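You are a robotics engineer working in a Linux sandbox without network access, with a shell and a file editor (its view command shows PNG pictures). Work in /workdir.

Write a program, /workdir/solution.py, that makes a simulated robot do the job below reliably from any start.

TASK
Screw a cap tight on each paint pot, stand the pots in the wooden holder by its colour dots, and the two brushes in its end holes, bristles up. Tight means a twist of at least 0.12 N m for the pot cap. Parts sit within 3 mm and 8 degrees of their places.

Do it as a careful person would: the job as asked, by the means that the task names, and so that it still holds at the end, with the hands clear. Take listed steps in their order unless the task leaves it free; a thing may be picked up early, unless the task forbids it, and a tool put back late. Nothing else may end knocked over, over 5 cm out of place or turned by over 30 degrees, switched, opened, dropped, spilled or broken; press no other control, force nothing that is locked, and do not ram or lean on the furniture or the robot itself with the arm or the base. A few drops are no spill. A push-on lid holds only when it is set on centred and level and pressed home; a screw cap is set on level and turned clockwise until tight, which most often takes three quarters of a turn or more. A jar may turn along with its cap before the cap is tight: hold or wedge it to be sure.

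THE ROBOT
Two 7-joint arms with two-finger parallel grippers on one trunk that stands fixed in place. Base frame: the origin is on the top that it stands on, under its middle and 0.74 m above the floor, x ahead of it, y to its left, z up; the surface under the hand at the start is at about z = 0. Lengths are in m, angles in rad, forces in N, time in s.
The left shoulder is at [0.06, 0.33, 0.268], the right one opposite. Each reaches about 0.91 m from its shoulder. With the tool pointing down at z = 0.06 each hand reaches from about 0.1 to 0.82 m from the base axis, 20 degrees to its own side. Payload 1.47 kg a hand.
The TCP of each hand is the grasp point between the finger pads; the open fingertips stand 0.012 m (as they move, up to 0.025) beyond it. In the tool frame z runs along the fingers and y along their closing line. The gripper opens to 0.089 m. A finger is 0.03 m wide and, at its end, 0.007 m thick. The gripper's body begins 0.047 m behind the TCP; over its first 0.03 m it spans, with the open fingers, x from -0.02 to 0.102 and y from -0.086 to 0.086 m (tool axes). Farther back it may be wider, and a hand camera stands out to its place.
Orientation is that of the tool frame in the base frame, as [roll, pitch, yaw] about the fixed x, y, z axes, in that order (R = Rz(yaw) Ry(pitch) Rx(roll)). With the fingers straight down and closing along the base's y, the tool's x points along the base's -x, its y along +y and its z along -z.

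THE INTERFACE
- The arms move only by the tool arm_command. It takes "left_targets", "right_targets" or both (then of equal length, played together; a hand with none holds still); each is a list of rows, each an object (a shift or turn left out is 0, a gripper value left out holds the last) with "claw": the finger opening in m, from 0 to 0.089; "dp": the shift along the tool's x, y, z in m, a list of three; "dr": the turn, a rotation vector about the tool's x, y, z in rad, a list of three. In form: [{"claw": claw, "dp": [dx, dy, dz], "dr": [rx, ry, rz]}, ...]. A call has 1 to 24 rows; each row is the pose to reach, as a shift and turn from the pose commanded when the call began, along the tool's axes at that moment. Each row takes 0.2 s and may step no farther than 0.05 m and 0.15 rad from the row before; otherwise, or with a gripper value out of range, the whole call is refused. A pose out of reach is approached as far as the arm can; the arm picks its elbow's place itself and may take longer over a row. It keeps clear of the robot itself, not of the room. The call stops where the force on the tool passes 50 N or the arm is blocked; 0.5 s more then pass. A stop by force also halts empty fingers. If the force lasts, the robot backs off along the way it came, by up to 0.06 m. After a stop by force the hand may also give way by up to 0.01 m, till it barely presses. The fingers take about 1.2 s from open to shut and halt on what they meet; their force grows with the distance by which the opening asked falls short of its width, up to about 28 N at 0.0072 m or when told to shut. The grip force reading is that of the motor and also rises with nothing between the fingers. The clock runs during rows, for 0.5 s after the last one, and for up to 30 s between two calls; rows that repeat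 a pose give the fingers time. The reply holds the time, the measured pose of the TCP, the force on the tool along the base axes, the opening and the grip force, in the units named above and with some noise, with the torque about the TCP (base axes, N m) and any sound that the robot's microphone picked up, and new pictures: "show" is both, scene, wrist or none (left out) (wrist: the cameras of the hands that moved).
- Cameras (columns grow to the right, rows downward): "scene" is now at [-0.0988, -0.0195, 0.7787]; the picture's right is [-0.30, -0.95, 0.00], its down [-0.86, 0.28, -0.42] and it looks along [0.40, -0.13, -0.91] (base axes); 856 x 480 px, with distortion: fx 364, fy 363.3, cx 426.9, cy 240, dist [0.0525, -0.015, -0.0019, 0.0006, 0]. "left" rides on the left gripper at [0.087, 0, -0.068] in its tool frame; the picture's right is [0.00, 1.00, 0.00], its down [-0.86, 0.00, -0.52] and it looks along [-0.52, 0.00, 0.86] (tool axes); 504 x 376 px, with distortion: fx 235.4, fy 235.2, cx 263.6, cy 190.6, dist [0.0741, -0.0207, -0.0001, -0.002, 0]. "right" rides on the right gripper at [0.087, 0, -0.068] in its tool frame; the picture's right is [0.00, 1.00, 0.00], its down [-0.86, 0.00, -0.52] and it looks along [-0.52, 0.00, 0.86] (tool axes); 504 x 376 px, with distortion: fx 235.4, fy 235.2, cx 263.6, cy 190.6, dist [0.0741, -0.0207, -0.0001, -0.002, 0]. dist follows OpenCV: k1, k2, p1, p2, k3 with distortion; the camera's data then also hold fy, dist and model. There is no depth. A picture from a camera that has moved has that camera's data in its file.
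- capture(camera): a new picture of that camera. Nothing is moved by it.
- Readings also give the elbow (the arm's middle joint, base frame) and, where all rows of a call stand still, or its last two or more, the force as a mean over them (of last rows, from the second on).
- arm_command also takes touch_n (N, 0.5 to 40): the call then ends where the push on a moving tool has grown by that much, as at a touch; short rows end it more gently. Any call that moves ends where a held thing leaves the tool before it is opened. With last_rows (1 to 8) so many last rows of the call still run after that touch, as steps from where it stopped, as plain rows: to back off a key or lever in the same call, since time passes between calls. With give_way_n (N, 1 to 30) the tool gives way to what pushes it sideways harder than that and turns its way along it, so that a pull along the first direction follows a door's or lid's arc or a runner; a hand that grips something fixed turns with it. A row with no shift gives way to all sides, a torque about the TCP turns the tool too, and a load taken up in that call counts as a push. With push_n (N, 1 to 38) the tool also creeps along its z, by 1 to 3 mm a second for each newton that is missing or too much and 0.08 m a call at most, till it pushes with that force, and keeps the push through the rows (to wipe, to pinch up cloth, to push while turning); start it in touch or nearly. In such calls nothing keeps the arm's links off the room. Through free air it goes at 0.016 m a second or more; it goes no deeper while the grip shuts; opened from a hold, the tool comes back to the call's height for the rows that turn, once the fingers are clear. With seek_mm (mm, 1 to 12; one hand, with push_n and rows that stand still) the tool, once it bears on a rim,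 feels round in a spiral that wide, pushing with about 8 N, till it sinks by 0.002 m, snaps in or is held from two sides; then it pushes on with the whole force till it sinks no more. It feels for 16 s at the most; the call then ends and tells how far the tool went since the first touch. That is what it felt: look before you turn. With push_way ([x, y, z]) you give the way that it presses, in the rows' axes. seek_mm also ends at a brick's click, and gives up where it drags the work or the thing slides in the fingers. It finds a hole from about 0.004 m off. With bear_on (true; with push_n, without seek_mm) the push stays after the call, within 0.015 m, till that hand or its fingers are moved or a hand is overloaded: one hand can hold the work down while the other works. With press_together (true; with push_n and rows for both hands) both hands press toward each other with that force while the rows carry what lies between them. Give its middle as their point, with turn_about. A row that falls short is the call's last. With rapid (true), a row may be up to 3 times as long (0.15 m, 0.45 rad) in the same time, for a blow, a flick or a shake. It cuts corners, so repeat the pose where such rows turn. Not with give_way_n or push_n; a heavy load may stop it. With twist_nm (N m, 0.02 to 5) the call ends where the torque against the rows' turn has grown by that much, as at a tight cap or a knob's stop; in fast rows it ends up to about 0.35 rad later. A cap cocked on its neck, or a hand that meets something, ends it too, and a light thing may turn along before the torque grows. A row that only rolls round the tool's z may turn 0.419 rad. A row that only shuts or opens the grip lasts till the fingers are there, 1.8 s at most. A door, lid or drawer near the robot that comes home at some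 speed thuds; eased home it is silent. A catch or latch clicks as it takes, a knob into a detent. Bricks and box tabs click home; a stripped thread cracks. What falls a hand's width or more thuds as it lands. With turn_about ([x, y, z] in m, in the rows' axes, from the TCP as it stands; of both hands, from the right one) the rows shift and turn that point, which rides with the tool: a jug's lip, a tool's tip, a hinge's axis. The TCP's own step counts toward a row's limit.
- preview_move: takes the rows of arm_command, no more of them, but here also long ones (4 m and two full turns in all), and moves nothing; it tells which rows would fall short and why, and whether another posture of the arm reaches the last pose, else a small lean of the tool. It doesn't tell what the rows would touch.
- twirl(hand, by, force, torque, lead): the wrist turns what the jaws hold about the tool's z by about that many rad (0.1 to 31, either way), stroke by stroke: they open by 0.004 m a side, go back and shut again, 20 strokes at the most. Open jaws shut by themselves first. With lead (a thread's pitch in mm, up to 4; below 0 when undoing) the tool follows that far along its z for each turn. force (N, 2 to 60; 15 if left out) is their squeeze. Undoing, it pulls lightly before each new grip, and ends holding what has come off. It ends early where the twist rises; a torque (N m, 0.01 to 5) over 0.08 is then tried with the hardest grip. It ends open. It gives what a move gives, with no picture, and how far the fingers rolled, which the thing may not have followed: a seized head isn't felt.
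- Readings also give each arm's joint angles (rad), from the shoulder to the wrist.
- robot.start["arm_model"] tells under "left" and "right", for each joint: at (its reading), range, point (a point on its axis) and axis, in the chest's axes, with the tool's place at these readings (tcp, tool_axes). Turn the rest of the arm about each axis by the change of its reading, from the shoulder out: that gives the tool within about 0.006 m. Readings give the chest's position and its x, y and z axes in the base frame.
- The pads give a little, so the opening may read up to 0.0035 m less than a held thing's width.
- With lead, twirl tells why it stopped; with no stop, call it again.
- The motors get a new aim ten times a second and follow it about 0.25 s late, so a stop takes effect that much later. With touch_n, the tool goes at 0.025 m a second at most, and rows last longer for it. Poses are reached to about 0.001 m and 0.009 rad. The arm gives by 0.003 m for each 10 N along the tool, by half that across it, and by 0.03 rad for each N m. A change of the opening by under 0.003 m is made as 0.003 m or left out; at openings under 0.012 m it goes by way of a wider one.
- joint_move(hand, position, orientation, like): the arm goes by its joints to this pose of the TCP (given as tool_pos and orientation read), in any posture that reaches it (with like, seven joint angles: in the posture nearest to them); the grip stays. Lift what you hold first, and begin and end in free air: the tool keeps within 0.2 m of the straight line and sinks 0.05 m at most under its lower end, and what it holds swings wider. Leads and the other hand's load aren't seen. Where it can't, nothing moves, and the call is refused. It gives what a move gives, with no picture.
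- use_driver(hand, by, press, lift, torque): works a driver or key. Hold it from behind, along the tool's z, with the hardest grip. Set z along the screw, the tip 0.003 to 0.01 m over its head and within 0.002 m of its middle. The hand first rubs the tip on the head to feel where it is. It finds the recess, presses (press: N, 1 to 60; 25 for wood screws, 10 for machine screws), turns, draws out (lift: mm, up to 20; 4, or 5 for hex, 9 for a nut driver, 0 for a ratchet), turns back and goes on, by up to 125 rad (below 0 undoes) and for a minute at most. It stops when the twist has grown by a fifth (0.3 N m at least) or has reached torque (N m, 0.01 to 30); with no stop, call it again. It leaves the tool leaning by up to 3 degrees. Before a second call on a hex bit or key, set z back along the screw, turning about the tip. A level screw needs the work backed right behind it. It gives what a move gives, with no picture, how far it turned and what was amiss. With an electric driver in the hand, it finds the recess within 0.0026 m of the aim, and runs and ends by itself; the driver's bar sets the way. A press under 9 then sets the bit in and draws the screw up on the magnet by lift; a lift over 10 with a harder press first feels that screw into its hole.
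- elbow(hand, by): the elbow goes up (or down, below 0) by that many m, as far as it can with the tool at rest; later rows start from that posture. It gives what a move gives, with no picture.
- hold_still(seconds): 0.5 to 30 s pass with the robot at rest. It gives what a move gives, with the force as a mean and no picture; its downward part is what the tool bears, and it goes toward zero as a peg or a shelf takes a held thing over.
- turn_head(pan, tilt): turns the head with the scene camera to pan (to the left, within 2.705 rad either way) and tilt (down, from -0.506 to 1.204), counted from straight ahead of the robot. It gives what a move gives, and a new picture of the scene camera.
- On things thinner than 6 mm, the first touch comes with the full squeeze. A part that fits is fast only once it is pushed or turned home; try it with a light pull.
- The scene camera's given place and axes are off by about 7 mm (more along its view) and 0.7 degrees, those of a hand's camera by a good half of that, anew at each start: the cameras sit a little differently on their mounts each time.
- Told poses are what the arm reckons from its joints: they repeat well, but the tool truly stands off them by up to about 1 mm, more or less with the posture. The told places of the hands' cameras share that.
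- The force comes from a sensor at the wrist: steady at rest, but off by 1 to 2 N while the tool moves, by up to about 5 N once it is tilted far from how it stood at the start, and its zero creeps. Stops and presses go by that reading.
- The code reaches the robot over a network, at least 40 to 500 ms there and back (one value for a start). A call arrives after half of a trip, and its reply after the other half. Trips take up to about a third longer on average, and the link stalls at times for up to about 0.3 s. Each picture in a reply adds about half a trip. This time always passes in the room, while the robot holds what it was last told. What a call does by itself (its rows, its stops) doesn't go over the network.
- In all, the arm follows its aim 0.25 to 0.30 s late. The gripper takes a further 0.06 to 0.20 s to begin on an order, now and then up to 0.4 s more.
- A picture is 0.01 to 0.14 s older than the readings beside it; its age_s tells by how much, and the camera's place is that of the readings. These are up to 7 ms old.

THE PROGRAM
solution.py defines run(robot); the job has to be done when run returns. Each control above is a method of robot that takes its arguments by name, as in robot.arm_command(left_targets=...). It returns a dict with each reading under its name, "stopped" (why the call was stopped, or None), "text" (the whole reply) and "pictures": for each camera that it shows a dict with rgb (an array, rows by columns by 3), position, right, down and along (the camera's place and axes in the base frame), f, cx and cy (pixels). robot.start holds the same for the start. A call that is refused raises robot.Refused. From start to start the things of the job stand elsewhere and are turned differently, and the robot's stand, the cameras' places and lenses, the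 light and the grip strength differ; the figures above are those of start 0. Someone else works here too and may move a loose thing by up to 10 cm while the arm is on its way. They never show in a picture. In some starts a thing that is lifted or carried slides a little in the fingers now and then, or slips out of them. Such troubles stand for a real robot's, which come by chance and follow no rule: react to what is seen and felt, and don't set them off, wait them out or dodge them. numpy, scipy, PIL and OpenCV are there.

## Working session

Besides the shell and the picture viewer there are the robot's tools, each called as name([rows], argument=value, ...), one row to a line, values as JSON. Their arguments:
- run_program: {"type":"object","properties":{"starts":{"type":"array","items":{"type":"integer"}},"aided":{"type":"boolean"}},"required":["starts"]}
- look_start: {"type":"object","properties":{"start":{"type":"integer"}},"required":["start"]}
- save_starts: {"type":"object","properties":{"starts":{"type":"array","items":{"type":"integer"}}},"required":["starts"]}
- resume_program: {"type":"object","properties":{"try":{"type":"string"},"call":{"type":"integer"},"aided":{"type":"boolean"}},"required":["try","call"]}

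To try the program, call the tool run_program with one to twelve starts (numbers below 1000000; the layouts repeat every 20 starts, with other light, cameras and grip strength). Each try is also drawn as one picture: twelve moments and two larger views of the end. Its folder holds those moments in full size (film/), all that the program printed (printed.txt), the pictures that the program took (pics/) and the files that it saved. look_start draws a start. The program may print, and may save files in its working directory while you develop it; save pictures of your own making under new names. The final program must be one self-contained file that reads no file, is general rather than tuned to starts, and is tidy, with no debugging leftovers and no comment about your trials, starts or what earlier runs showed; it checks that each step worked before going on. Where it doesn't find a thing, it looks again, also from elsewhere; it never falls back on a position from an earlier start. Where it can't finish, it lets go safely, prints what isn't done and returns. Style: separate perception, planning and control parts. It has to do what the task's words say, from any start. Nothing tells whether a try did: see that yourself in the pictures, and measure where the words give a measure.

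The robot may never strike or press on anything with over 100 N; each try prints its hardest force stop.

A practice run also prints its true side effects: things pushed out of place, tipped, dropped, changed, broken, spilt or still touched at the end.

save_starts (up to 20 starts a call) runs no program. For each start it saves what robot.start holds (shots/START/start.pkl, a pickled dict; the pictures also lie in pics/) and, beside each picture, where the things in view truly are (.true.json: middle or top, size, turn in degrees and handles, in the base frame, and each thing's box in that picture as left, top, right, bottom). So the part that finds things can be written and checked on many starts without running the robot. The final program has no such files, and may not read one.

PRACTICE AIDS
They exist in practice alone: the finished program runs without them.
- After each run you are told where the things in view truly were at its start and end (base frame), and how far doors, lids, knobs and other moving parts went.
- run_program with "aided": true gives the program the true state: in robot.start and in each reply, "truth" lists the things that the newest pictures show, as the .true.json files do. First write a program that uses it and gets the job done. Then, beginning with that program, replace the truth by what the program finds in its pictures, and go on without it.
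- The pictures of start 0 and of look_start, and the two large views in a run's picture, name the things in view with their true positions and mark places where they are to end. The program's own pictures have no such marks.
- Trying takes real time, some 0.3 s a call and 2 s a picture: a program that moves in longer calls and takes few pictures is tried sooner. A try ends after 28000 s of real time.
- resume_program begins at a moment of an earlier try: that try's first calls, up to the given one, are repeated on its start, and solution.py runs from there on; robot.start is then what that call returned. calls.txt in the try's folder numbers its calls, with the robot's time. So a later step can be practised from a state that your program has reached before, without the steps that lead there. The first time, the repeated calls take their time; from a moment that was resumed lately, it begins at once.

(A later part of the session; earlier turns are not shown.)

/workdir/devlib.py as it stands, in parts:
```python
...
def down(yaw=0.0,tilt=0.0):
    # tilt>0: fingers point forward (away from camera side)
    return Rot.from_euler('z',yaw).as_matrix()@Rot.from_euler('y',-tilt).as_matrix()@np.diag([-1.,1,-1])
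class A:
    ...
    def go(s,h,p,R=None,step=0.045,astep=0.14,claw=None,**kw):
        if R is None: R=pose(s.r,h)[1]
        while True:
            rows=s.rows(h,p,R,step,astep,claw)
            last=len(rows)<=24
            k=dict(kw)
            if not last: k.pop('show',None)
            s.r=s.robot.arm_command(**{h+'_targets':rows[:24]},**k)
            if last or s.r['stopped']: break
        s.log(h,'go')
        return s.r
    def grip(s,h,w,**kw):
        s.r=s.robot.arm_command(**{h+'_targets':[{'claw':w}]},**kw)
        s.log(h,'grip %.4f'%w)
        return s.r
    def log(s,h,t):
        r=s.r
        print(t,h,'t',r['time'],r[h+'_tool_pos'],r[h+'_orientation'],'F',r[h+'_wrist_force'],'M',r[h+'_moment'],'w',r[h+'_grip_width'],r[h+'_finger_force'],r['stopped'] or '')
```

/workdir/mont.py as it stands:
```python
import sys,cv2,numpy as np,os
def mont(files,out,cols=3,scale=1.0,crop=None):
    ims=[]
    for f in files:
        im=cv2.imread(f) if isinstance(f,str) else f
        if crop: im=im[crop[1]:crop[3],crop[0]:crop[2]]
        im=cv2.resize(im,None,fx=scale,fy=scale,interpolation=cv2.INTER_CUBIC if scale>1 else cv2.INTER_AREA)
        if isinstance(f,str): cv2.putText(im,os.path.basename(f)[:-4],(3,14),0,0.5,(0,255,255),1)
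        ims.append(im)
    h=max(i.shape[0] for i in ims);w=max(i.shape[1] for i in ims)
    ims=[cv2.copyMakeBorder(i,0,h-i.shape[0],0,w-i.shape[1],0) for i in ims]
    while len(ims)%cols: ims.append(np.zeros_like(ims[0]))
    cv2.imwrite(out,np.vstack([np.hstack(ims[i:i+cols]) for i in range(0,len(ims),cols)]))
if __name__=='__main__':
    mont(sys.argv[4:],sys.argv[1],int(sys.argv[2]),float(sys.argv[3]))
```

View /workdir/view/m.png

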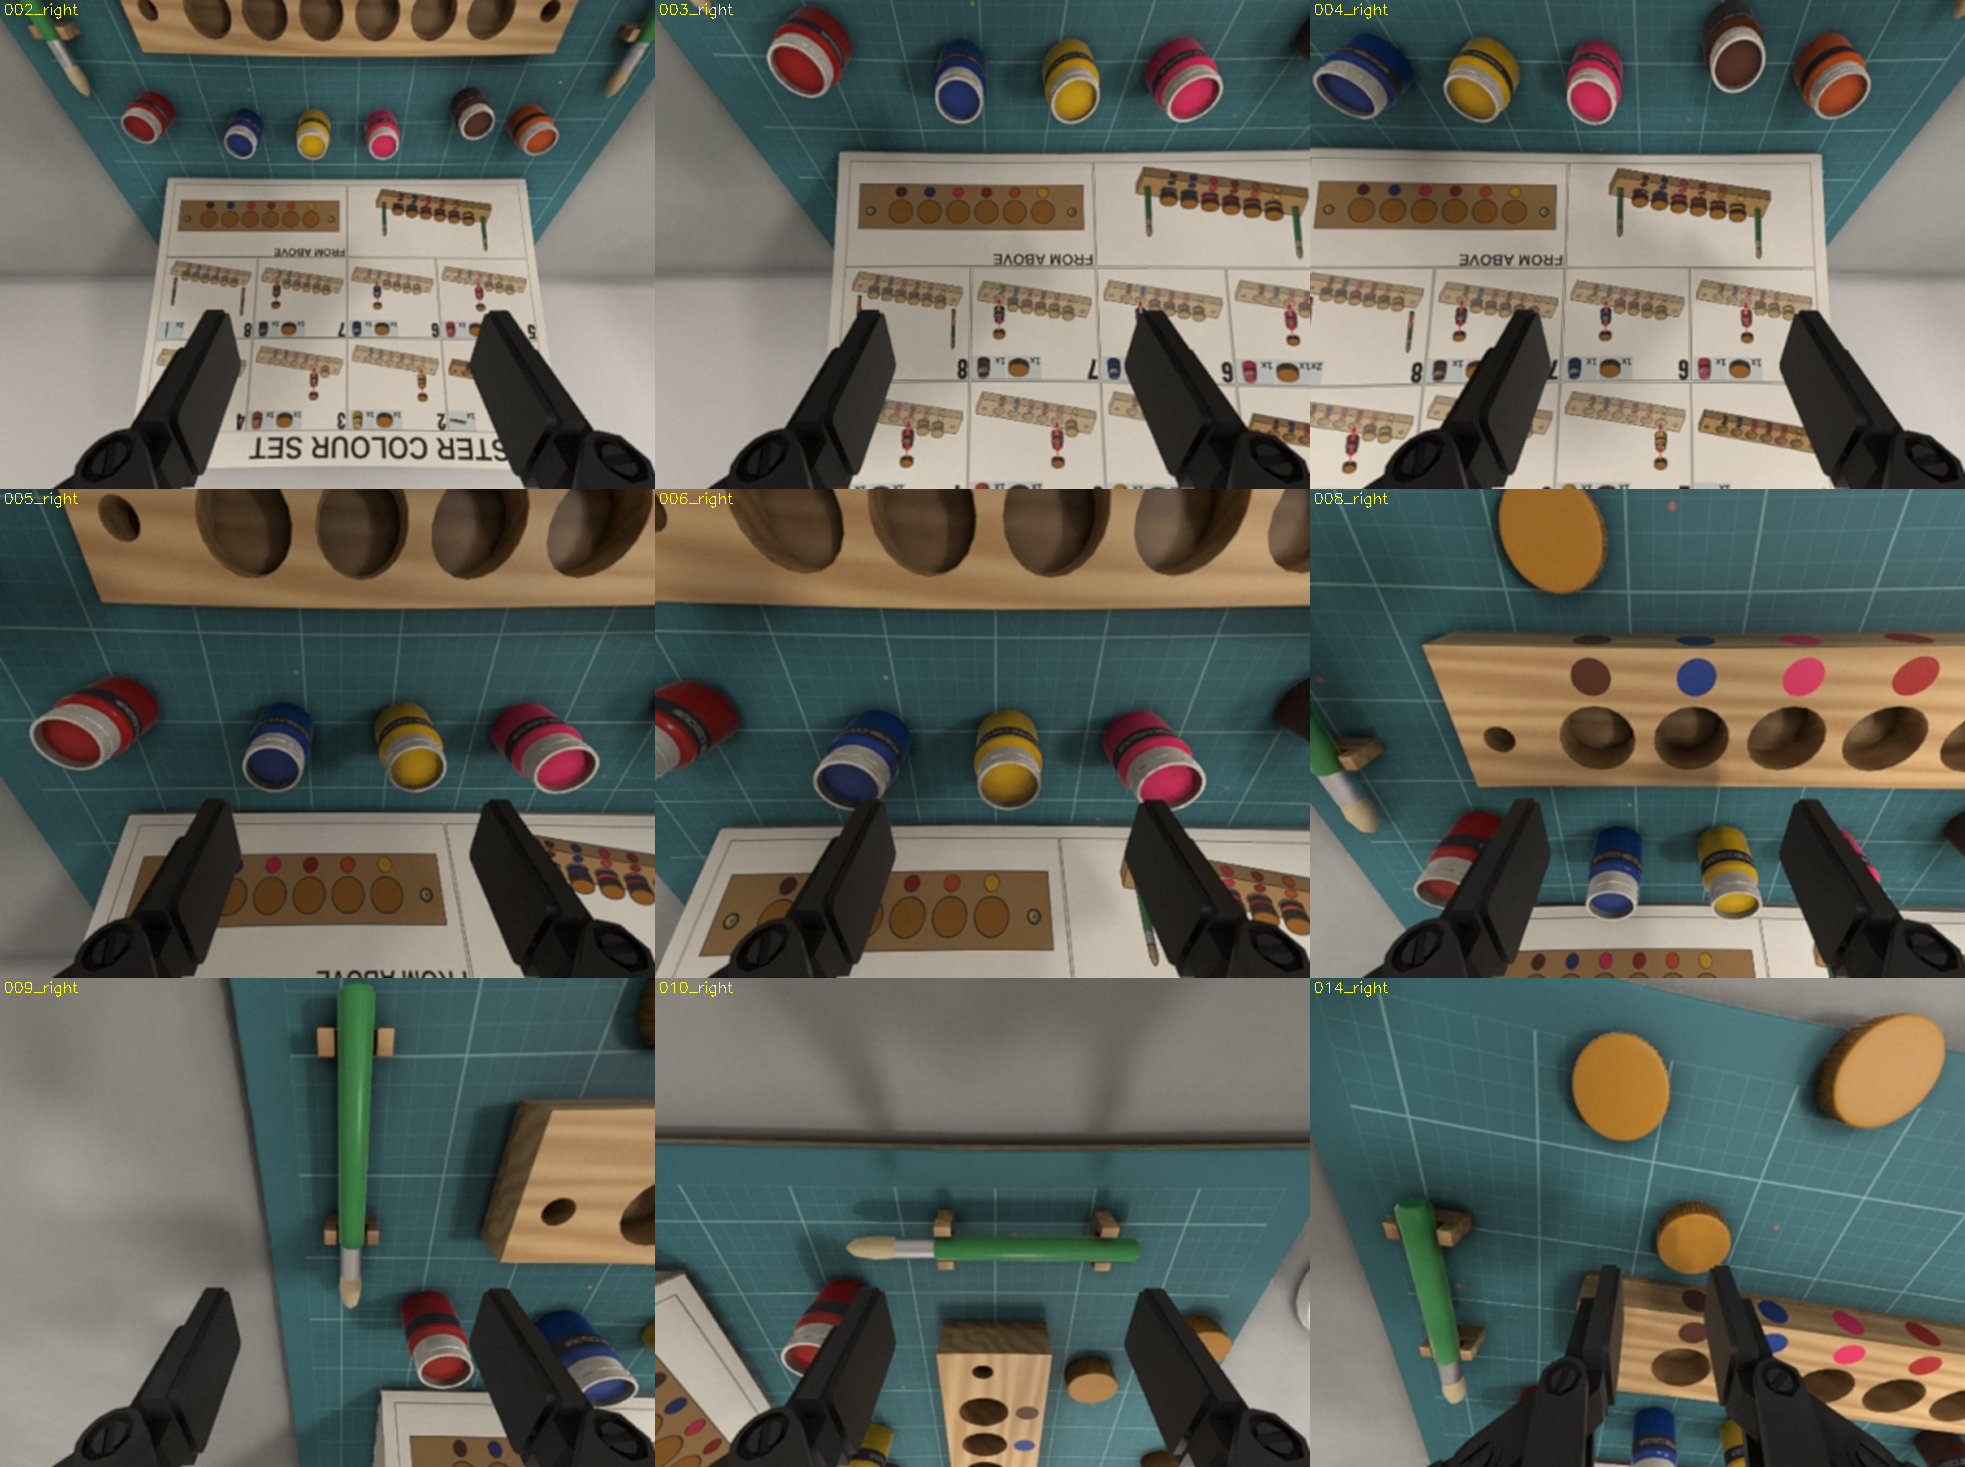

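```bash
cd /workdir && python3 -c "
import cv2,numpy as np
from mont import mont
P='runs/003_start0/pics/'
a=cv2.imread(P+'003_right.png')[110:376,140:504][::-1,::-1]
b=cv2.imread(P+'008_right.png')[240:340,200:360][::-1,::-1]
c=cv2.imread(P+'005_right.png')[130:250,10:170][::-1,::-1]
d=cv2.imread(P+'010_right.png')[170:240,140:400]
mont([cv2.resize(a,None,fx=2.6,fy=2.6,interpolation=2),cv2.resize(b,None,fx=6,fy=6,interpolation=2),cv2.resize(c,None,fx=5,fy=5,interpolation=2),cv2.resize(d,None,fx=3.7,fy=3.7,interpolation=2)],'view/m.png',2)
"; cat runs/003_start0/pics/005_right.json
```

```text
{"position": [0.3229, -0.1902, 0.1681], "right": [-0.0025, 1.0, 0.0054], "down": [0.8584, -0.0007, 0.5131], "along": [0.5131, 0.0059, -0.8584], "f": 235.4, "cx": 263.6, "cy": 190.6, "fy": 235.2, "dist": [0.0741, -0.0207, -0.0001, -0.002, 0], "model": "radial", "age_s": 0.043}
```

View /workdir/view/m.png

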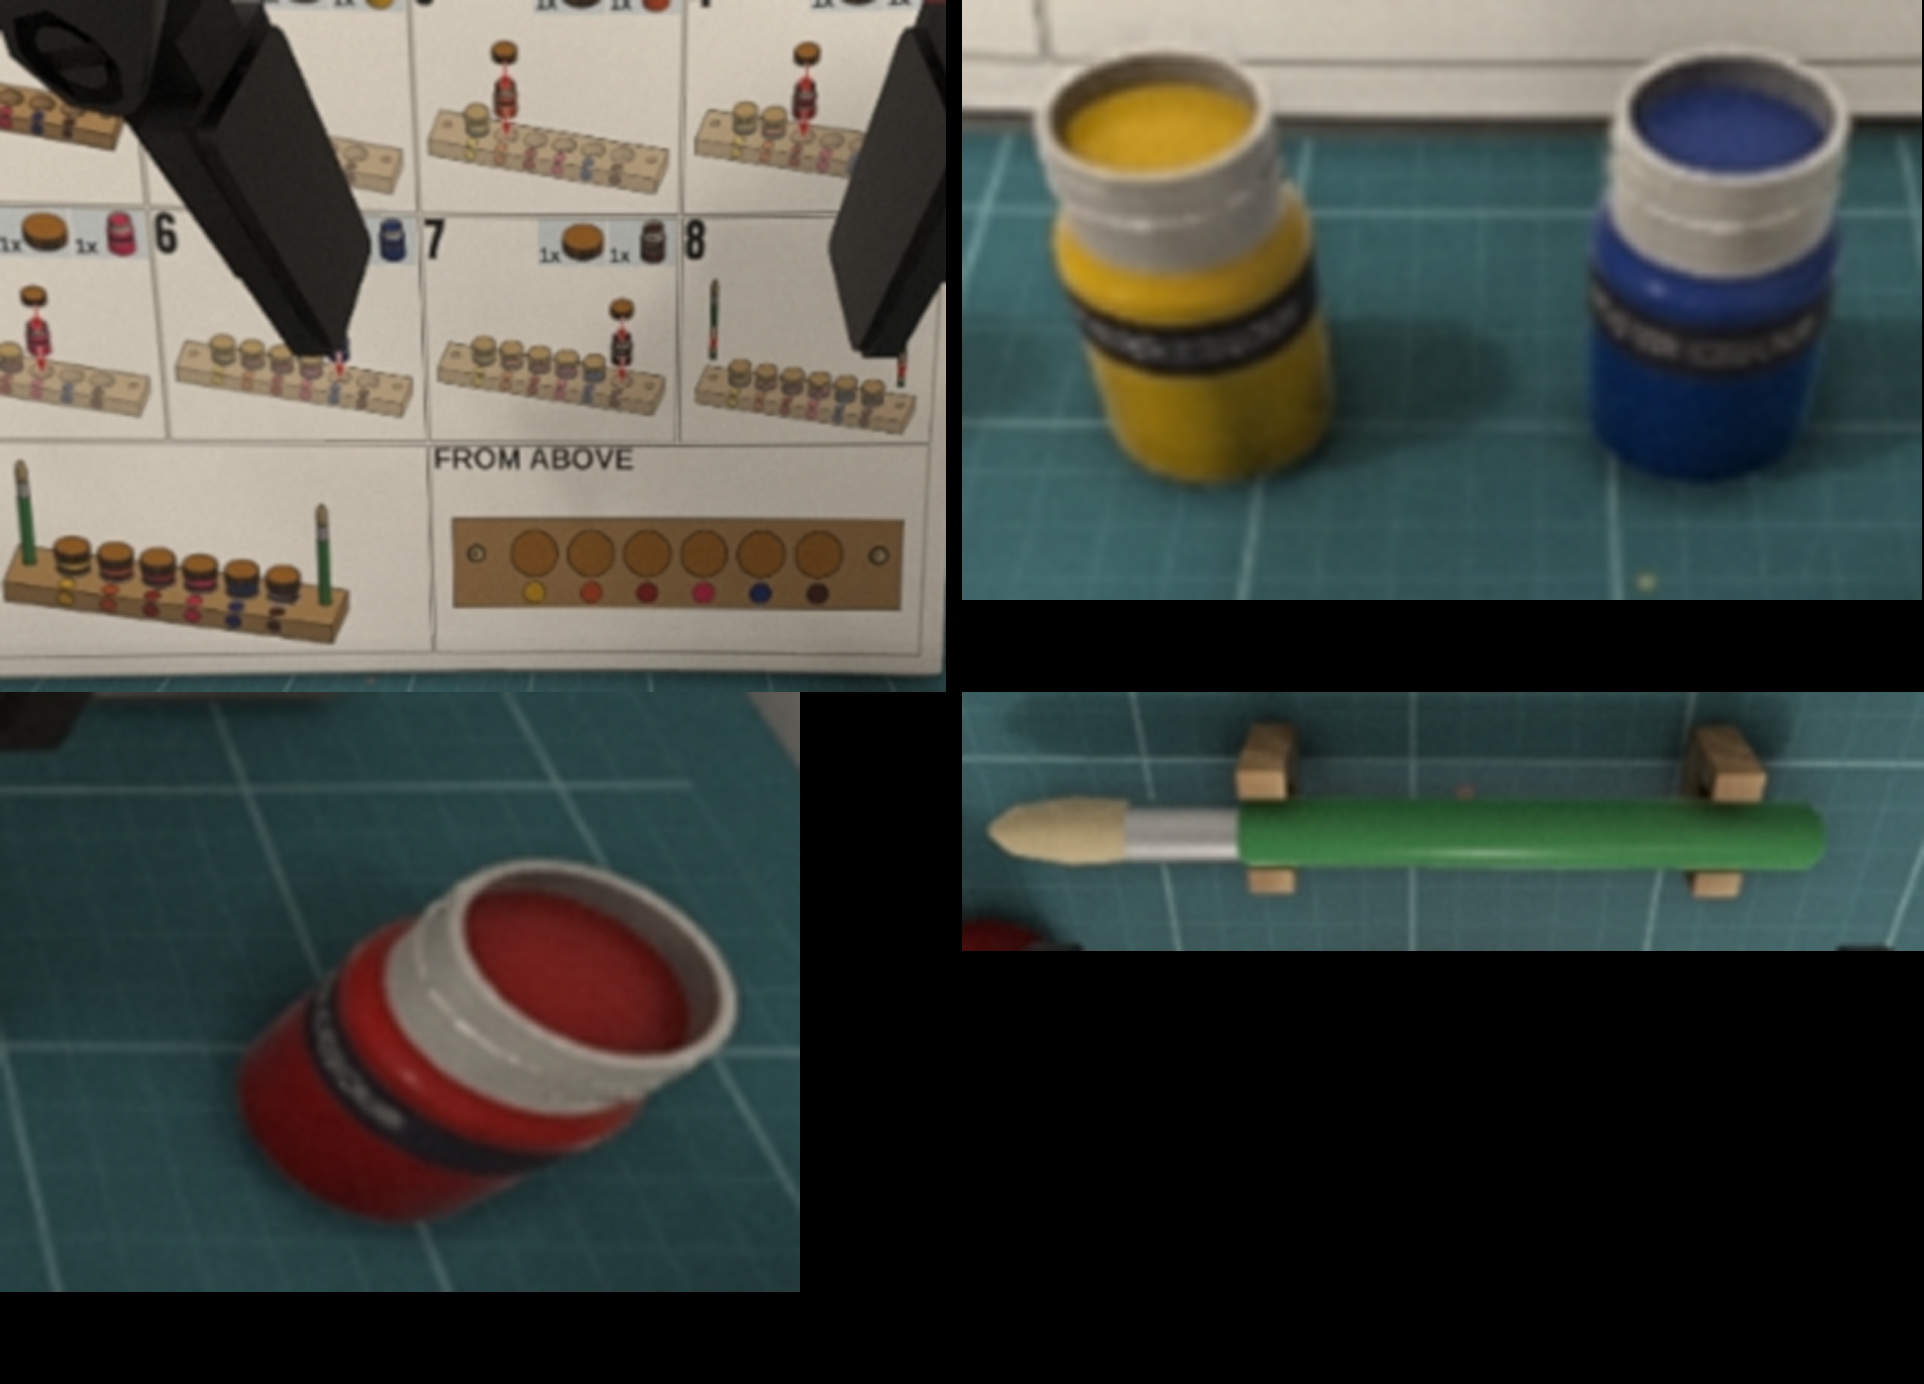

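```bash
cd /workdir && grep -A18 "== start 9 " dump.txt | cut -c1-100; cat >> devlib.py <<'E'
def tip(w):
    y=0.035465-(0.0888-w)/2
    return 0.012+np.sqrt(0.055**2-y*y)-0.042039
def truth(r,name=None):
    t=r.get('truth')
    if isinstance(t,dict): t=t.get('things',t)
    return [x for x in t if name is None or name in x['name']]
def near(r,name,xy):
    t=truth(r,name)
    if not t: return None
    return min(t,key=lambda x:np.hypot(x['centre'][0]-xy[0],x['centre'][1]-xy[1]))
def show(r,name,xy):
    x=near(r,name,xy)
    print('   TRUE',{k:v for k,v in x.items() if k not in('box','size')} if x else None)
def extra(r):
    skip=('left_','right_','chest','head pan','time')
    print('   TEXT',[l for l in r['text'].split('\n') if not l.startswith(skip)])
E
cat > solution.py <<'E'
import sys; sys.path.insert(0,'/workdir')
from devlib import *
def run(robot):
    a=A(robot)
    print(type(robot.start['truth']))
    a.go('left',[0.33,0.33,0.3],down())
    h='right'
    cap=np.array([0.257,-0.109]); pot=np.array(near(robot.start,'paint pot',[0.459,-0.109])['centre'][:2]); print(pot)
    R=down(np.pi/2)
    a.go(h,[*cap,0.10],R,claw=0.055,show='wrist'); extra(a.r)
    a.go(h,[*cap,0.009+0.002+tip(0.034)],R,step=0.02)
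    a.grip(h,0.0,show='wrist'); extra(a.r)
    a.go(h,[*cap,0.12],R,show='wrist'); show(a.r,'cap',cap)
    a.go(h,[*pot,0.12],R,show='wrist'); show(a.r,'cap',pot)
    a.go(h,[*pot,0.088],R,show='wrist'); show(a.r,'cap',pot)
    a.go(h,[*pot,0.06],R,step=0.002,touch_n=3,show='wrist'); show(a.r,'cap',pot); show(a.r,'paint pot',pot); extra(a.r)
    a.r=robot.twirl(hand=h,by=9.0,force=25,torque=0.2,lead=3); a.log(h,'twirl'); extra(a.r)
    a.r=robot.capture(camera='right'); print(a.r.keys()); show(a.r,'cap',pot); show(a.r,'paint pot',pot)
E
```

```text
== start 9 [0.4453, 0.1265, 0.2688] [0.3618, -0.1497, 0.3384] [0.005, 1.056] [0.0001, 0.0, 0.268] [0
   chubby brush [0.358, -0.31, 0.025] [0.012, 0.012, 0.142] -90.0 90 [0.017, 0.032] 
   chubby brush [0.358, 0.16, 0.025] [0.012, 0.012, 0.142] -90.0 90 [0.017, 0.032] 
   paint holder [0.357, -0.075, 0.021] [0.33, 0.068, 0.024] -90.0 0 [0.009, 0.033] 
   paint pot [0.459, -0.231, 0.031] [0.032, 0.032, 0.044] 114.0 0 [0.009, 0.053] 
   paint pot [0.459, -0.177, 0.031] [0.032, 0.032, 0.044] -103.0 0 [0.009, 0.053] 
   paint pot [0.459, -0.109, 0.031] [0.032, 0.032, 0.044] -90.0 0 [0.009, 0.053] 
   paint pot [0.459, -0.041, 0.031] [0.032, 0.032, 0.044] -80.0 0 [0.009, 0.053] 
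   paint pot [0.459, 0.028, 0.031] [0.032, 0.032, 0.044] -74.0 0 [0.009, 0.053] 
   paint pot [0.481, 0.125, 0.031] [0.032, 0.032, 0.044] -33.0 0 [0.009, 0.053] 
   paints leaflet [0.621, -0.075, 0.142] [0.42, 0.193, 0.265] -90.0 0 [0.009, 0.274] 
   pot cap [0.216, -0.001, 0.016] [0.034, 0.034, 0.013] 160.0 0 [0.009, 0.022] 
   pot cap [0.221, -0.243, 0.016] [0.034, 0.034, 0.013] -152.0 0 [0.009, 0.022] 
   pot cap [0.24, 0.132, 0.016] [0.034, 0.034, 0.013] 44.0 0 [0.009, 0.022] 
   pot cap [0.257, -0.109, 0.016] [0.034, 0.034, 0.013] -150.0 0 [0.009, 0.022] 
   pot cap [0.265, -0.177, 0.016] [0.034, 0.034, 0.013] -110.0 0 [0.009, 0.022] 
   pot cap [0.287, 0.045, 0.016] [0.034, 0.034, 0.013] 170.0 0 [0.009, 0.022] 
== start 10 [0.363, 0.148, 0.3339] [0.3622, -0.1494, 0.3155] [-0.113, 1.059] [-0.0001, 0.0001, 0.268
   chubby brush [0.358, -0.26, 0.025] [0.012, 0.012, 0.142] -90.0 90 [0.017, 0.032] 
```

run_program(starts=[9], aided=true)

```text
start 9: the program ran to its end; ended at 56 s after 45 calls; force stops 0; side effects: none; picture: runs/004_start9/film.png
truly, at the start (base frame, m): paint pot middle [0.459, -0.109, 0.031], turned -90.0 degrees; paint pot middle [0.481, 0.125, 0.031], turned -33.0 degrees; paint pot middle [0.459, -0.231, 0.031], turned 114.0 degrees; paint pot middle [0.459, -0.041, 0.031], turned -80.0 degrees; paint pot middle [0.459, -0.177, 0.031], turned -103.0 degrees; paint pot middle [0.459, 0.028, 0.031], turned -74.0 degrees; chubby brush middle [0.358, 0.16, 0.025], turned -90.0 degrees; chubby brush middle [0.358, -0.31, 0.025], turned -90.0 degrees; pot cap middle [0.24, 0.132, 0.016], turned 44.0 degrees; pot cap middle [0.287, 0.045, 0.016], turned 170.0 degrees; pot cap middle [0.216, -0.001, 0.016], turned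 160.0 degrees; pot cap middle [0.257, -0.109, 0.016], turned -150.0 degrees; pot cap middle [0.265, -0.177, 0.016], turned -110.0 degrees; pot cap middle [0.221, -0.243, 0.016], turned -152.0 degrees; paints leaflet middle [0.621, -0.075, 0.142], turned -90.0 degrees; paint holder middle [0.357, -0.075, 0.021], turned -90.0 degrees
truly, at the end (base frame, m): paint pot middle [0.459, -0.109, 0.031], turned -90.0 degrees; paint pot middle [0.481, 0.125, 0.031], turned -33.0 degrees; paint pot middle [0.459, -0.231, 0.031], turned 114.0 degrees; paint pot middle [0.459, -0.041, 0.031], turned -80.0 degrees; paint pot middle [0.459, -0.177, 0.031], turned -103.0 degrees; paint pot middle [0.459, 0.028, 0.031], turned -74.0 degrees; chubby brush middle [0.358, 0.16, 0.025], turned -90.0 degrees; chubby brush middle [0.358, -0.31, 0.025], turned -90.0 degrees; pot cap middle [0.24, 0.132, 0.016], turned 44.0 degrees; pot cap middle [0.287, 0.045, 0.016], turned 170.0 degrees; pot cap middle [0.216, -0.001, 0.016], turned 160.0 degrees; pot cap middle [0.283, -0.059, 0.016], turned -150.0 degrees; pot cap middle [0.265, -0.177, 0.016], turned -110.0 degrees; pot cap middle [0.221, -0.243, 0.016], turned -152.0 degrees; paint holder middle [0.357, -0.075, 0.021], turned -90.0 degrees; paints project board middle [0.462, -0.075, 0.013], turned -90.0 degrees
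<class 'list'>
go left t 2.6 [0.3301, 0.3298, 0.3002] [-3.142, 0.0, 3.142] F [0.0, 0.1, 0.0] M [-0.01, 0.0, 0.0] w 0.0888 0.0 
[ 0.459 -0.109]
go right t 5.7 [0.2565, -0.1095, 0.0995] [3.138, -0.004, -1.574] F [0.1, -0.1, -0.3] M [0.01, 0.01, 0.0] w 0.0549 0.1 
   TEXT ["right joints allow a turn about the tool's z of: [6.283, 0.0]"]
go right t 7.1 [0.2573, -0.1082, 0.0356] [-3.138, 0.002, -1.571] F [-0.2, 0.1, 0.1] M [-0.02, -0.01, 0.0] w 0.0549 0.1 
grip 0.0000 right t 8.7 [0.2573, -0.1083, 0.0359] [-3.136, 0.003, -1.571] F [-0.2, 0.1, -0.4] M [-0.02, -0.03, 0.0] w 0.0 13.1 
   TEXT ["right joints allow a turn about the tool's z of: [6.283, 0.0]"]
go right t 9.7 [0.2568, -0.1094, 0.12] [-3.14, 0.002, -1.571] F [0.0, 0.1, -0.2] M [0.0, 0.01, 0.0] w 0.0 12.3 
   TRUE {'name': 'pot cap', 'centre': [0.283, -0.059, 0.016], 'yaw': -150.0, 'tilt': 0, 'foot_top_z': [0.009, 0.022]}
go right t 11.2 [0.354, -0.1078, 0.1201] [3.138, 0.0, -1.574] F [-0.1, 0.0, 0.3] M [0.0, -0.02, -0.01] w 0.0 13.2 
   TRUE {'name': 'pot cap', 'centre': [0.283, -0.059, 0.016], 'yaw': -150.0, 'tilt': 0, 'foot_top_z': [0.009, 0.022]}
go right t 12.0 [0.3558, -0.108, 0.1199] [3.136, -0.004, -1.574] F [-0.1, -0.1, -0.1] M [0.02, -0.01, 0.0] w 0.0 13.6 
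   TRUE {'name': 'pot cap', 'centre': [0.283, -0.059, 0.016], 'yaw': -150.0, 'tilt': 0, 'foot_top_z': [0.009, 0.022]}
go right t 53.4 [0.4134, -0.1173, 0.0641] [3.103, -0.063, -1.758] F [-0.3, 0.1, 0.0] M [0.0, -0.04, 0.0] w 0.0 12.9 
   TRUE {'name': 'pot cap', 'centre': [0.283, -0.059, 0.016], 'yaw': -150.0, 'tilt': 0, 'foot_top_z': [0.009, 0.022]}
   TRUE {'name': 'paint pot', 'centre': [0.459, -0.109, 0.031], 'yaw': -90.0, 'tilt': 0, 'foot_top_z': [0.009, 0.053]}
   TEXT ['right hand out of reach, approached as far as the arm can: row 2 (row 2: joint 7 at its end (1 is at the shoulder); short by 0.003 m and 0.017 rad)', "right joints allow a turn about the tool's z of: [6.109, 0.0]"]
twirl right t 55.5 [0.4134, -0.1173, 0.0641] [3.103, -0.061, -1.758] F [0.0, 0.4, -0.1] M [-0.05, 0.01, 0.0] w 0.0 13.2 the jaws are shut, and hold nothing
   TEXT ['fingers rolled: 0.0', 'strokes: 0', 'stopped: the jaws are shut, and hold nothing']
dict_keys(['stopped', 'text', 'taken', 'truth', 'pictures'])
   TRUE {'name': 'pot cap', 'centre': [0.283, -0.059, 0.016], 'yaw': -150.0, 'tilt': 0, 'foot_top_z': [0.009, 0.022]}
   TRUE {'name': 'paint pot', 'centre': [0.459, -0.109, 0.031], 'yaw': -90.0, 'tilt': 0, 'foot_top_z': [0.009, 0.053]}
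```

```bash
cd /workdir && cat > kin.py <<'E'
import numpy as np, pickle
from scipy.spatial.transform import Rotation as Rot
def rodr(v):
    v=np.asarray(v,float); a=np.linalg.norm(v)
    if a<1e-12: return np.eye(3)
    k=v/a; K=np.array([[0,-k[2],k[1]],[k[2],0,-k[0]],[-k[1],k[0],0]])
    return np.eye(3)+np.sin(a)*K+(1-np.cos(a))*K@K
class Kin:
    def __init__(s,start,h):
        m=start['arm_model'][h]; c=np.array(start['chest position'])
        s.at=np.array(m['at']); s.rng=np.array(m['range']); s.pt=np.array(m['point'])+c
        s.ax=np.array(m['axis']); s.ax/=np.linalg.norm(s.ax,axis=1)[:,None]
        s.tcp=np.array(m['tcp'])+c; s.R=np.array(m['tool_axes']).T
    def fk(s,q):
        R=np.eye(3);t=np.zeros(3);P=[];A=[]
        for i in range(7):
            p=R@s.pt[i]+t;a=R@s.ax[i];P.append(p);A.append(a)
            Q=rodr(a*(q[i]-s.at[i]));R=Q@R;t=Q@(t-p)+p
        return R@s.tcp+t,R@s.R,np.array(P),np.array(A)
    def ik(s,p,R,q0,rest=None,it=150):
        q=np.array(q0,float)
        for _ in range(it):
            x,Q,P,A=s.fk(q)
            e=np.r_[p-x,0.3*Rot.from_matrix(R@Q.T).as_rotvec()]
            J=np.vstack([np.cross(A,x-P).T,0.3*A.T])
            Ji=J.T@np.linalg.inv(J@J.T+1e-4*np.eye(6))
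            dq=Ji@e
            n=np.zeros(7); n[2]=-q[2]; n[4]=-q[4]
            dq+=0.2*(np.eye(7)-Ji@J)@n
            dq*=min(1,0.3/max(1e-9,np.abs(dq).max()))
            q=np.clip(q+dq,s.rng[:,0]+0.02,s.rng[:,1]-0.02)
            if np.abs(dq).max()<1e-4: break
        return q,np.linalg.norm(e)
E
python3 -c "
from kin import *
from devlib import down
np.set_printoptions(precision=3,suppress=True,linewidth=150)
d=pickle.load(open('shots/9/start.pkl','rb'))
for h in ['left','right']:
    k=Kin(d,h)
    x,R,P,A=k.fk(np.zeros(7)); print(h,x);print(R);print(np.c_[P,A])
k=Kin(d,'right')
for r in [0.12,0.15,0.18,0.2,0.22,0.25,0.3,0.4,0.5,0.6,0.7]:
    for z in [0.035,0.12]:
        q,e=k.ik(np.array([0.06+r,-0.33,z]),down(np.pi),[0,0,0,2,0,1.3,0]); print(r,z,q,round(e,4),k.fk(q)[2][3])
# leaflet plane & post
import json,cv2
p=json.load(open('runs/003_start0/pics/002_right.json'))
def ray(p,u,v):
    K=np.array([[p['f'],0,p['cx']],[0,p['fy'],p['cy']],[0,0,1]])
    x,y=cv2.undistortPoints(np.array([[[u,v]]],float),K,np.array(p['dist']))[0,0]
    return np.array(p['position']),x*np.array(p['right'])+y*np.array(p['down'])+np.array(p['along'])
o,r=ray(p,168/1.3,179/1.3); print('foot',o+r*(-0.335-o[1])/r[1])
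o,r=ray(p,150/1.3,300/1.3); print('mid',o+r*(-0.335-o[1])/r[1])
o,r=ray(p,133/1.3,412/1.3); print('up',o+r*(-0.335-o[1])/r[1])
p=d['pictures']['scene']
for uv in [(425,375),(400,380),(450,380)]:
    o,r=ray(p,*uv); print(o+r*(0-o[2])/r[2])
"

```

```text
left [-0.041  0.33   1.15 ]
[[-1. -0. -0.]
 [ 0. -1. -0.]
 [-0. -0.  1.]]
[[ 0.06   0.33   0.268  0.     0.    -1.   ]
 [ 0.06   0.33   0.268  0.     1.     0.   ]
 [ 0.06   0.33   0.561  0.    -0.    -1.   ]
 [ 0.113  0.33   0.561  0.     1.     0.   ]
 [ 0.035  0.33   0.903  0.    -0.    -1.   ]
 [ 0.035  0.33   0.903  0.     1.    -0.   ]
 [-0.041  0.33   1.     0.     0.    -1.   ]]
right [-0.041 -0.33   1.15 ]
[[-1.  0. -0.]
 [-0. -1.  0.]
 [-0.  0.  1.]]
[[ 0.06  -0.33   0.268  0.     0.     1.   ]
 [ 0.06  -0.33   0.268  0.     1.     0.   ]
 [ 0.06  -0.33   0.561  0.     0.     1.   ]
 [ 0.113 -0.33   0.561 -0.     1.    -0.   ]
 [ 0.035 -0.33   0.904 -0.     0.     1.   ]
 [ 0.035 -0.33   0.904 -0.     1.    -0.   ]
 [-0.041 -0.33   1.    -0.     0.     1.   ]]
0.12 0.035 [-0.    -2.005  0.     3.139  0.     1.858 -0.   ] 0.1479 [-0.228 -0.33   0.193]
0.12 0.12 [-0.    -1.723 -0.     3.139  0.     1.614 -0.   ] 0.0599 [-0.238 -0.33   0.276]
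0.15 0.035 [-0.    -2.005  0.     3.139  0.     1.673 -0.   ] 0.1926 [-0.228 -0.33   0.193]
0.15 0.12 [-0.    -1.381 -0.     3.139  0.     1.326 -0.   ] 0.0332 [-0.218 -0.33   0.375]
0.18 0.035 [-0.    -0.761  0.     3.139  0.     0.631 -0.   ] 0.0871 [-0.104 -0.33   0.517]
0.18 0.12 [-0.    -1.104 -0.     3.127 -0.     1.118 -0.   ] 0.0 [-0.178 -0.33   0.447]
0.2 0.035 [-0.    -0.557  0.     3.139  0.     0.506 -0.   ] 0.0357 [-0.05  -0.33   0.545]
0.2 0.12 [-0.    -0.952 -0.     3.076 -0.     1.018 -0.   ] 0.0 [-0.148 -0.33   0.481]
0.22 0.035 [-0.    -0.433 -0.     3.123 -0.     0.452 -0.   ] 0.0 [-0.015 -0.33   0.556]
0.22 0.12 [-0.    -0.819 -0.     3.022 -0.     0.939 -0.   ] 0.0 [-0.118 -0.33   0.506]
0.25 0.035 [-0.    -0.297 -0.     3.022 -0.     0.417 -0.   ] 0.0 [ 0.025 -0.33   0.564]
0.25 0.12 [-0.    -0.649 -0.     2.936 -0.     0.855 -0.   ] 0.0 [-0.075 -0.33   0.533]
0.3 0.035 [-0.    -0.121 -0.     2.854 -0.     0.409 -0.   ] 0.0 [ 0.077 -0.33   0.565]
0.3 0.12 [-0.    -0.419 -0.     2.785 -0.     0.776 -0.   ] 0.0 [-0.011 -0.33   0.557]
0.4 0.035 [-0.     0.154 -0.     2.507 -0.     0.481  0.   ] 0.0 [ 0.157 -0.33   0.55 ]
0.4 0.12 [-0.    -0.066 -0.     2.455 -0.     0.753 -0.   ] 0.0 [ 0.093 -0.33   0.564]
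0.5 0.035 [-0.     0.403 -0.     2.125 -0.     0.614  0.   ] 0.0 [ 0.223 -0.33   0.517]
0.5 0.12 [-0.     0.234 -0.     2.079 -0.     0.83   0.   ] 0.0 [ 0.179 -0.33   0.541]
0.6 0.035 [-0.     0.674 -0.     1.666 -0.     0.802  0.   ] 0.0 [ 0.284 -0.33   0.464]
0.6 0.12 [-0.     0.541 -0.     1.618 -0.     0.983  0.   ] 0.0 [ 0.256 -0.33   0.492]
0.7 0.035 [-0.     1.069 -0.     0.957 -0.     1.116  0.   ] 0.0 [ 0.342 -0.33   0.363]
0.7 0.12 [-0.     0.985 -0.     0.863 -0.     1.293  0.   ] 0.0 [ 0.333 -0.33   0.386]
foot [ 0.483 -0.335  0.006]
mid [ 0.551 -0.335  0.134]
up [ 0.606 -0.335  0.23 ]
[0.001 0.005 0.   ]
[-0.01   0.061  0.   ]
[-0.009 -0.051  0.   ]
```

```bash
cd /workdir && python3 - <<'E'
s=open('devlib.py').read()
s=s.replace("if last or s.r['stopped']: break","if last or s.r['stopped'] or 'out of reach' in s.r['text']: break")
s+='''
def fine(a,h,p,R,n=2,**kw):
    a.go(h,p,R,**kw)
def pickcap(a,h,cap,R,z=0.002):
    for i in range(3):
        a.go(h,[*cap,0.10],R,claw=0.055,show='wrist')
        c=np.array(near(a.r,'cap',cap)['centre'][:2])
        if np.linalg.norm(c-cap)<0.003:
            a.go(h,[*cap,0.06],R,claw=0.055,show='wrist')
            c=np.array(near(a.r,'cap',cap)['centre'][:2])
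            if np.linalg.norm(c-cap)<0.003: break
        cap=c
    a.go(h,[*cap,0.009+z+tip(0.034)],R,step=0.02)
    a.grip(h,0.0,show='wrist'); extra(a.r)
    a.go(h,[*cap,0.12],R,show='wrist'); show(a.r,'cap',cap)
def look(a,h,pot):
    r=a.robot.capture(camera=h); show(r,'cap',pot); show(r,'paint pot',pot); return r
'''
open('devlib.py','w').write(s)
E
cat > solution.py <<'E'
import sys; sys.path.insert(0,'/workdir')
from devlib import *
def run(robot):
    a=A(robot)
    a.go('left',[0.33,0.33,0.3],down())
    h='right'
    cap=np.array([0.257,-0.109]); pot=np.array(near(robot.start,'paint pot',[0.459,-0.109])['centre'][:2]); print(pot)
    R=down(-np.pi/2)
    pickcap(a,h,cap,R)
    a.go(h,[*pot,0.12],R,show='wrist'); show(a.r,'cap',pot)
    a.go(h,[*pot,0.088],R,show='wrist'); show(a.r,'cap',pot)
    a.go(h,[*pot,0.06],R,step=0.002,touch_n=3,show='wrist'); show(a.r,'cap',pot); show(a.r,'paint pot',pot); extra(a.r)
    a.r=robot.twirl(hand=h,by=9.0,force=25,torque=0.2,lead=3); a.log(h,'twirl'); extra(a.r)
    look(a,h,pot)
E
```

```text
(no output)
```

run_program(starts=[9], aided=true)

```text
start 9: the program ran to its end; ended at 51 s after 14 calls; force stops 0; side effects: none; picture: runs/005_start9/film.png
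truly, at the start (base frame, m): paint pot middle [0.459, -0.109, 0.031], turned -90.0 degrees; paint pot middle [0.481, 0.125, 0.031], turned -33.0 degrees; paint pot middle [0.459, -0.231, 0.031], turned 114.0 degrees; paint pot middle [0.459, -0.041, 0.031], turned -80.0 degrees; paint pot middle [0.459, -0.177, 0.031], turned -103.0 degrees; paint pot middle [0.459, 0.028, 0.031], turned -74.0 degrees; chubby brush middle [0.358, 0.16, 0.025], turned -90.0 degrees; chubby brush middle [0.358, -0.31, 0.025], turned -90.0 degrees; pot cap middle [0.24, 0.132, 0.016], turned 44.0 degrees; pot cap middle [0.287, 0.045, 0.016], turned 170.0 degrees; pot cap middle [0.216, -0.001, 0.016], turned 160.0 degrees; pot cap middle [0.257, -0.109, 0.016], turned -150.0 degrees; pot cap middle [0.265, -0.177, 0.016], turned -110.0 degrees; pot cap middle [0.221, -0.243, 0.016], turned -152.0 degrees; paints leaflet middle [0.621, -0.075, 0.142], turned -90.0 degrees; paint holder middle [0.357, -0.075, 0.021], turned -90.0 degrees
truly, at the end (base frame, m): paint pot middle [0.459, -0.111, 0.031], turned 149.0 degrees; paint pot middle [0.481, 0.125, 0.031], turned -33.0 degrees; paint pot middle [0.459, -0.231, 0.031], turned 114.0 degrees; paint pot middle [0.459, -0.041, 0.031], turned -80.0 degrees; paint pot middle [0.459, -0.177, 0.031], turned -103.0 degrees; paint pot middle [0.459, 0.028, 0.031], turned -74.0 degrees; chubby brush middle [0.358, 0.16, 0.025], turned -90.0 degrees; chubby brush middle [0.358, -0.31, 0.025], turned -90.0 degrees; pot cap middle [0.24, 0.132, 0.016], turned 44.0 degrees; pot cap middle [0.287, 0.045, 0.016], turned 170.0 degrees; pot cap middle [0.216, -0.001, 0.016], turned 160.0 degrees; pot cap middle [0.459, -0.111, 0.053], turned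 52.0 degrees; pot cap middle [0.265, -0.177, 0.016], turned -110.0 degrees; pot cap middle [0.221, -0.243, 0.016], turned -152.0 degrees; paints project board middle [0.462, -0.075, 0.013], turned -90.0 degrees; paint holder middle [0.357, -0.075, 0.021], turned -90.0 degrees
 -0.003, 1.571] F [-0.3, 0.1, 0.0] M [-0.02, -0.04, 0.0] w 0.0549 0.1 
go right t 8.4 [0.2784, -0.0586, 0.0995] [-3.138, 0.005, 1.569] F [-0.2, 0.0, -0.2] M [0.0, -0.03, 0.0] w 0.0549 0.1 
go right t 9.3 [0.2798, -0.0588, 0.0602] [3.138, -0.004, 1.569] F [-0.1, 0.0, -0.4] M [0.0, -0.03, 0.0] w 0.0549 0.1 
go right t 10.3 [0.2793, -0.0591, 0.0356] [-3.138, 0.0, 1.574] F [-0.3, -0.1, 0.0] M [0.03, -0.06, 0.0] w 0.0549 0.0 
grip 0.0000 right t 11.7 [0.2787, -0.06, 0.0355] [-3.14, 0.0, 1.574] F [-0.3, -0.1, 0.2] M [0.0, -0.05, -0.01] w 0.0345 24.0 
   TEXT ["right joints allow a turn about the tool's z of: [3.665, -2.269]"]
go right t 12.7 [0.2789, -0.0583, 0.12] [-3.14, 0.0, 1.574] F [-0.2, 0.2, -0.3] M [-0.02, -0.03, 0.0] w 0.0345 24.1 
   TRUE {'name': 'pot cap', 'centre': [0.279, -0.058, 0.1], 'yaw': -151.0, 'tilt': 0, 'foot_top_z': [0.094, 0.107]}
go right t 15.1 [0.4583, -0.1088, 0.1204] [-3.142, 0.002, 1.569] F [-0.3, 0.1, -0.1] M [-0.01, -0.04, 0.0] w 0.0345 23.0 
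   TRUE {'name': 'pot cap', 'centre': [0.458, -0.109, 0.101], 'yaw': -151.0, 'tilt': 0, 'foot_top_z': [0.094, 0.107]}
go right t 15.9 [0.4591, -0.109, 0.0889] [3.14, 0.0, 1.569] F [-0.2, 0.1, 0.1] M [0.0, -0.04, 0.01] w 0.0345 24.0 
   TRUE {'name': 'pot cap', 'centre': [0.459, -0.109, 0.069], 'yaw': -151.0, 'tilt': 0, 'foot_top_z': [0.062, 0.076]}
go right t 18.5 [0.4591, -0.1092, 0.0732] [-3.142, 0.002, 1.569] F [0.1, 0.3, 0.1] M [-0.03, -0.01, 0.0] w 0.0345 23.7 stopped in row 10 (right hand): the force on the tool changed by as much as was asked; the commanded pose now lies on the row's line, as far along as the tool got
   TRUE {'name': 'pot cap', 'centre': [0.459, -0.109, 0.053], 'yaw': -151.0, 'tilt': 0, 'foot_top_z': [0.046, 0.06]}
   TRUE {'name': 'paint pot', 'centre': [0.459, -0.109, 0.031], 'yaw': -90.0, 'tilt': 0, 'foot_top_z': [0.009, 0.053]}
   TEXT ["right joints allow a turn about the tool's z of: [4.887, -2.094]", "stopped in row 10 (right hand): the force on the tool changed by as much as was asked; the commanded pose now lies on the row's line, as far along as the tool got"]
twirl right t 50.9 [0.4588, -0.1095, 0.0721] [3.138, -0.007, -1.157] F [0.0, 0.3, -0.1] M [-0.04, 0.0, 0.0] w 0.0516 0.0 
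   TEXT ['fingers rolled: 9.006', 'strokes: 4']
   TRUE {'name': 'pot cap', 'centre': [0.459, -0.111, 0.053], 'yaw': 52.0, 'tilt': 0, 'foot_top_z': [0.046, 0.059]}
   TRUE {'name': 'paint pot', 'centre': [0.459, -0.111, 0.031], 'yaw': 149.0, 'tilt': 0, 'foot_top_z': [0.009, 0.053]}
```

```bash
cd /workdir && cat runs/005_start9/calls.txt | tail -4; cat > solution.py <<'E'
import sys; sys.path.insert(0,'/workdir')
from devlib import *
def run(robot):
    a=A(robot); h='right'; pot=np.array([0.459,-0.109])
    def turn(ang,n,**kw):
        a.r=robot.arm_command(right_targets=[{'dr':[0,0,ang*(i+1)/n]} for i in range(n)],**kw); a.log(h,'turn'); extra(a.r)
    for s in range(4):
        for i in range(4):
            turn(0.7,4,push_n=20,bear_on=True,twist_nm=0.25,show='wrist'); show(a.r,'cap',pot); show(a.r,'paint pot',pot)
            if a.r['stopped']: return
        a.grip(h,0.045)
        turn(-2.8,8)
        a.grip(h,0.0)
E
```

```text
11 15.9 s arm_command
12 18.5 s arm_command
13 50.9 s twirl
14 50.9 s capture
```

resume_program(try="005_start9", call=12, aided=true)

```text
start 9: the program ran to its end; ended at 61 s after 28 calls; force stops 0; side effects: paints board is still touched; pot yellow is still touched; pot pink cap is still touched; picture: runs/006_start9/film.png
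truly, at the start (base frame, m): paint pot middle [0.459, -0.109, 0.031], turned -90.0 degrees; paint pot middle [0.481, 0.125, 0.031], turned -33.0 degrees; paint pot middle [0.459, -0.231, 0.031], turned 114.0 degrees; paint pot middle [0.459, -0.041, 0.031], turned -80.0 degrees; paint pot middle [0.459, -0.177, 0.031], turned -103.0 degrees; paint pot middle [0.459, 0.028, 0.031], turned -74.0 degrees; chubby brush middle [0.358, 0.16, 0.025], turned -90.0 degrees; chubby brush middle [0.358, -0.31, 0.025], turned -90.0 degrees; pot cap middle [0.24, 0.132, 0.016], turned 44.0 degrees; pot cap middle [0.287, 0.045, 0.016], turned 170.0 degrees; pot cap middle [0.216, -0.001, 0.016], turned 160.0 degrees; pot cap middle [0.257, -0.109, 0.016], turned -150.0 degrees; pot cap middle [0.265, -0.177, 0.016], turned -110.0 degrees; pot cap middle [0.221, -0.243, 0.016], turned -152.0 degrees; paints leaflet middle [0.621, -0.075, 0.142], turned -90.0 degrees; paint holder middle [0.357, -0.075, 0.021], turned -90.0 degrees
truly, at the end (base frame, m): paint pot middle [0.47, -0.112, 0.031], turned 98.0 degrees; paint pot middle [0.481, 0.125, 0.031], turned -33.0 degrees; paint pot middle [0.459, -0.231, 0.031], turned 114.0 degrees; paint pot middle [0.459, -0.04, 0.031], turned -80.0 degrees; paint pot middle [0.459, -0.177, 0.031], turned -103.0 degrees; paint pot middle [0.459, 0.028, 0.031], turned -74.0 degrees; chubby brush middle [0.358, 0.16, 0.025], turned -90.0 degrees; chubby brush middle [0.358, -0.31, 0.025], turned -90.0 degrees; pot cap middle [0.24, 0.132, 0.016], turned 44.0 degrees; pot cap middle [0.287, 0.045, 0.016], turned 170.0 degrees; pot cap middle [0.216, -0.001, 0.016], turned 160.0 degrees; pot cap middle [0.469, -0.112, 0.049], turned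 -77.0 degrees; pot cap middle [0.265, -0.177, 0.016], turned -110.0 degrees; pot cap middle [0.221, -0.243, 0.016], turned -152.0 degrees; paints project board middle [0.462, -0.074, 0.013], turned -90.0 degrees; paint holder middle [0.357, -0.075, 0.021], turned -90.0 degrees
7, 0.0346] [3.137, 0.002, 1.571] F [-0.2, 0.2, 0.1] M [-0.04, -0.04, -0.01] w 0.0335 24.0 
turn right t 51.6 [0.4647, -0.1071, 0.0342] [3.135, -0.014, 0.871] F [-1.2, -1.1, 18.8] M [0.0, -0.09, 0.04] w 0.0335 23.8 
   TEXT ["right joints allow a turn about the tool's z of: [4.189, -3.491]"]
   TRUE {'name': 'pot cap', 'centre': [0.465, -0.107, 0.049], 'yaw': 43.0, 'tilt': 0, 'foot_top_z': [0.043, 0.056]}
   TRUE {'name': 'paint pot', 'centre': [0.465, -0.107, 0.031], 'yaw': -153.0, 'tilt': 0, 'foot_top_z': [0.009, 0.053]}
turn right t 53.8 [0.4675, -0.1083, 0.034] [3.141, -0.014, 0.175] F [4.7, -2.4, 18.6] M [-0.34, 0.03, 0.13] w 0.0335 23.4 
   TEXT ["right joints allow a turn about the tool's z of: [3.491, -4.189]"]
   TRUE {'name': 'pot cap', 'centre': [0.468, -0.108, 0.049], 'yaw': 3.0, 'tilt': 0, 'foot_top_z': [0.043, 0.056]}
   TRUE {'name': 'paint pot', 'centre': [0.468, -0.108, 0.031], 'yaw': 172.0, 'tilt': 0, 'foot_top_z': [0.009, 0.053]}
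turn right t 55.2 [0.4692, -0.112, 0.034] [-3.142, -0.01, -0.527] F [6.7, -8.1, 21.1] M [-0.38, 0.24, 0.28] w 0.0335 23.7 
   TEXT ["right joints allow a turn about the tool's z of: [2.793, -4.887]"]
   TRUE {'name': 'pot cap', 'centre': [0.47, -0.112, 0.049], 'yaw': -37.0, 'tilt': 0, 'foot_top_z': [0.043, 0.056]}
   TRUE {'name': 'paint pot', 'centre': [0.47, -0.112, 0.031], 'yaw': 135.0, 'tilt': 0, 'foot_top_z': [0.009, 0.053]}
turn right t 56.6 [0.4662, -0.1136, 0.0335] [-3.138, -0.002, -1.227] F [2.0, -10.2, 21.0] M [-0.23, 0.4, 0.26] w 0.0335 24.2 
   TEXT ["right joints allow a turn about the tool's z of: [2.094, -5.585]"]
   TRUE {'name': 'pot cap', 'centre': [0.467, -0.114, 0.049], 'yaw': -77.0, 'tilt': 0, 'foot_top_z': [0.043, 0.056]}
   TRUE {'name': 'paint pot', 'centre': [0.467, -0.114, 0.031], 'yaw': 97.0, 'tilt': 0, 'foot_top_z': [0.009, 0.053]}
grip 0.0450 right t 58.3 [0.4651, -0.1118, 0.0303] [-3.128, 0.0, -1.237] F [0.8, -6.5, 14.5] M [-0.16, 0.04, -0.08] w 0.0497 4.4 
turn right t 59.6 [0.465, -0.1069, 0.0327] [-3.121, 0.0, -0.81] F [-0.5, 0.1, 5.0] M [-0.14, 0.06, 0.04] w 0.0408 0.6 stopped in row 2 (right hand): the held thing left the tool; the commanded pose is now the measured one
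   TEXT ["right joints allow a turn about the tool's z of: [2.443, -5.061]", 'stopped in row 2 (right hand): the held thing left the tool; the commanded pose is now the measured one']
grip 0.0000 right t 61.0 [0.4648, -0.1075, 0.034] [-3.124, 0.0, -0.812] F [-1.7, -1.5, 10.7] M [-0.19, 0.22, 0.03] w 0.0331 23.2
```

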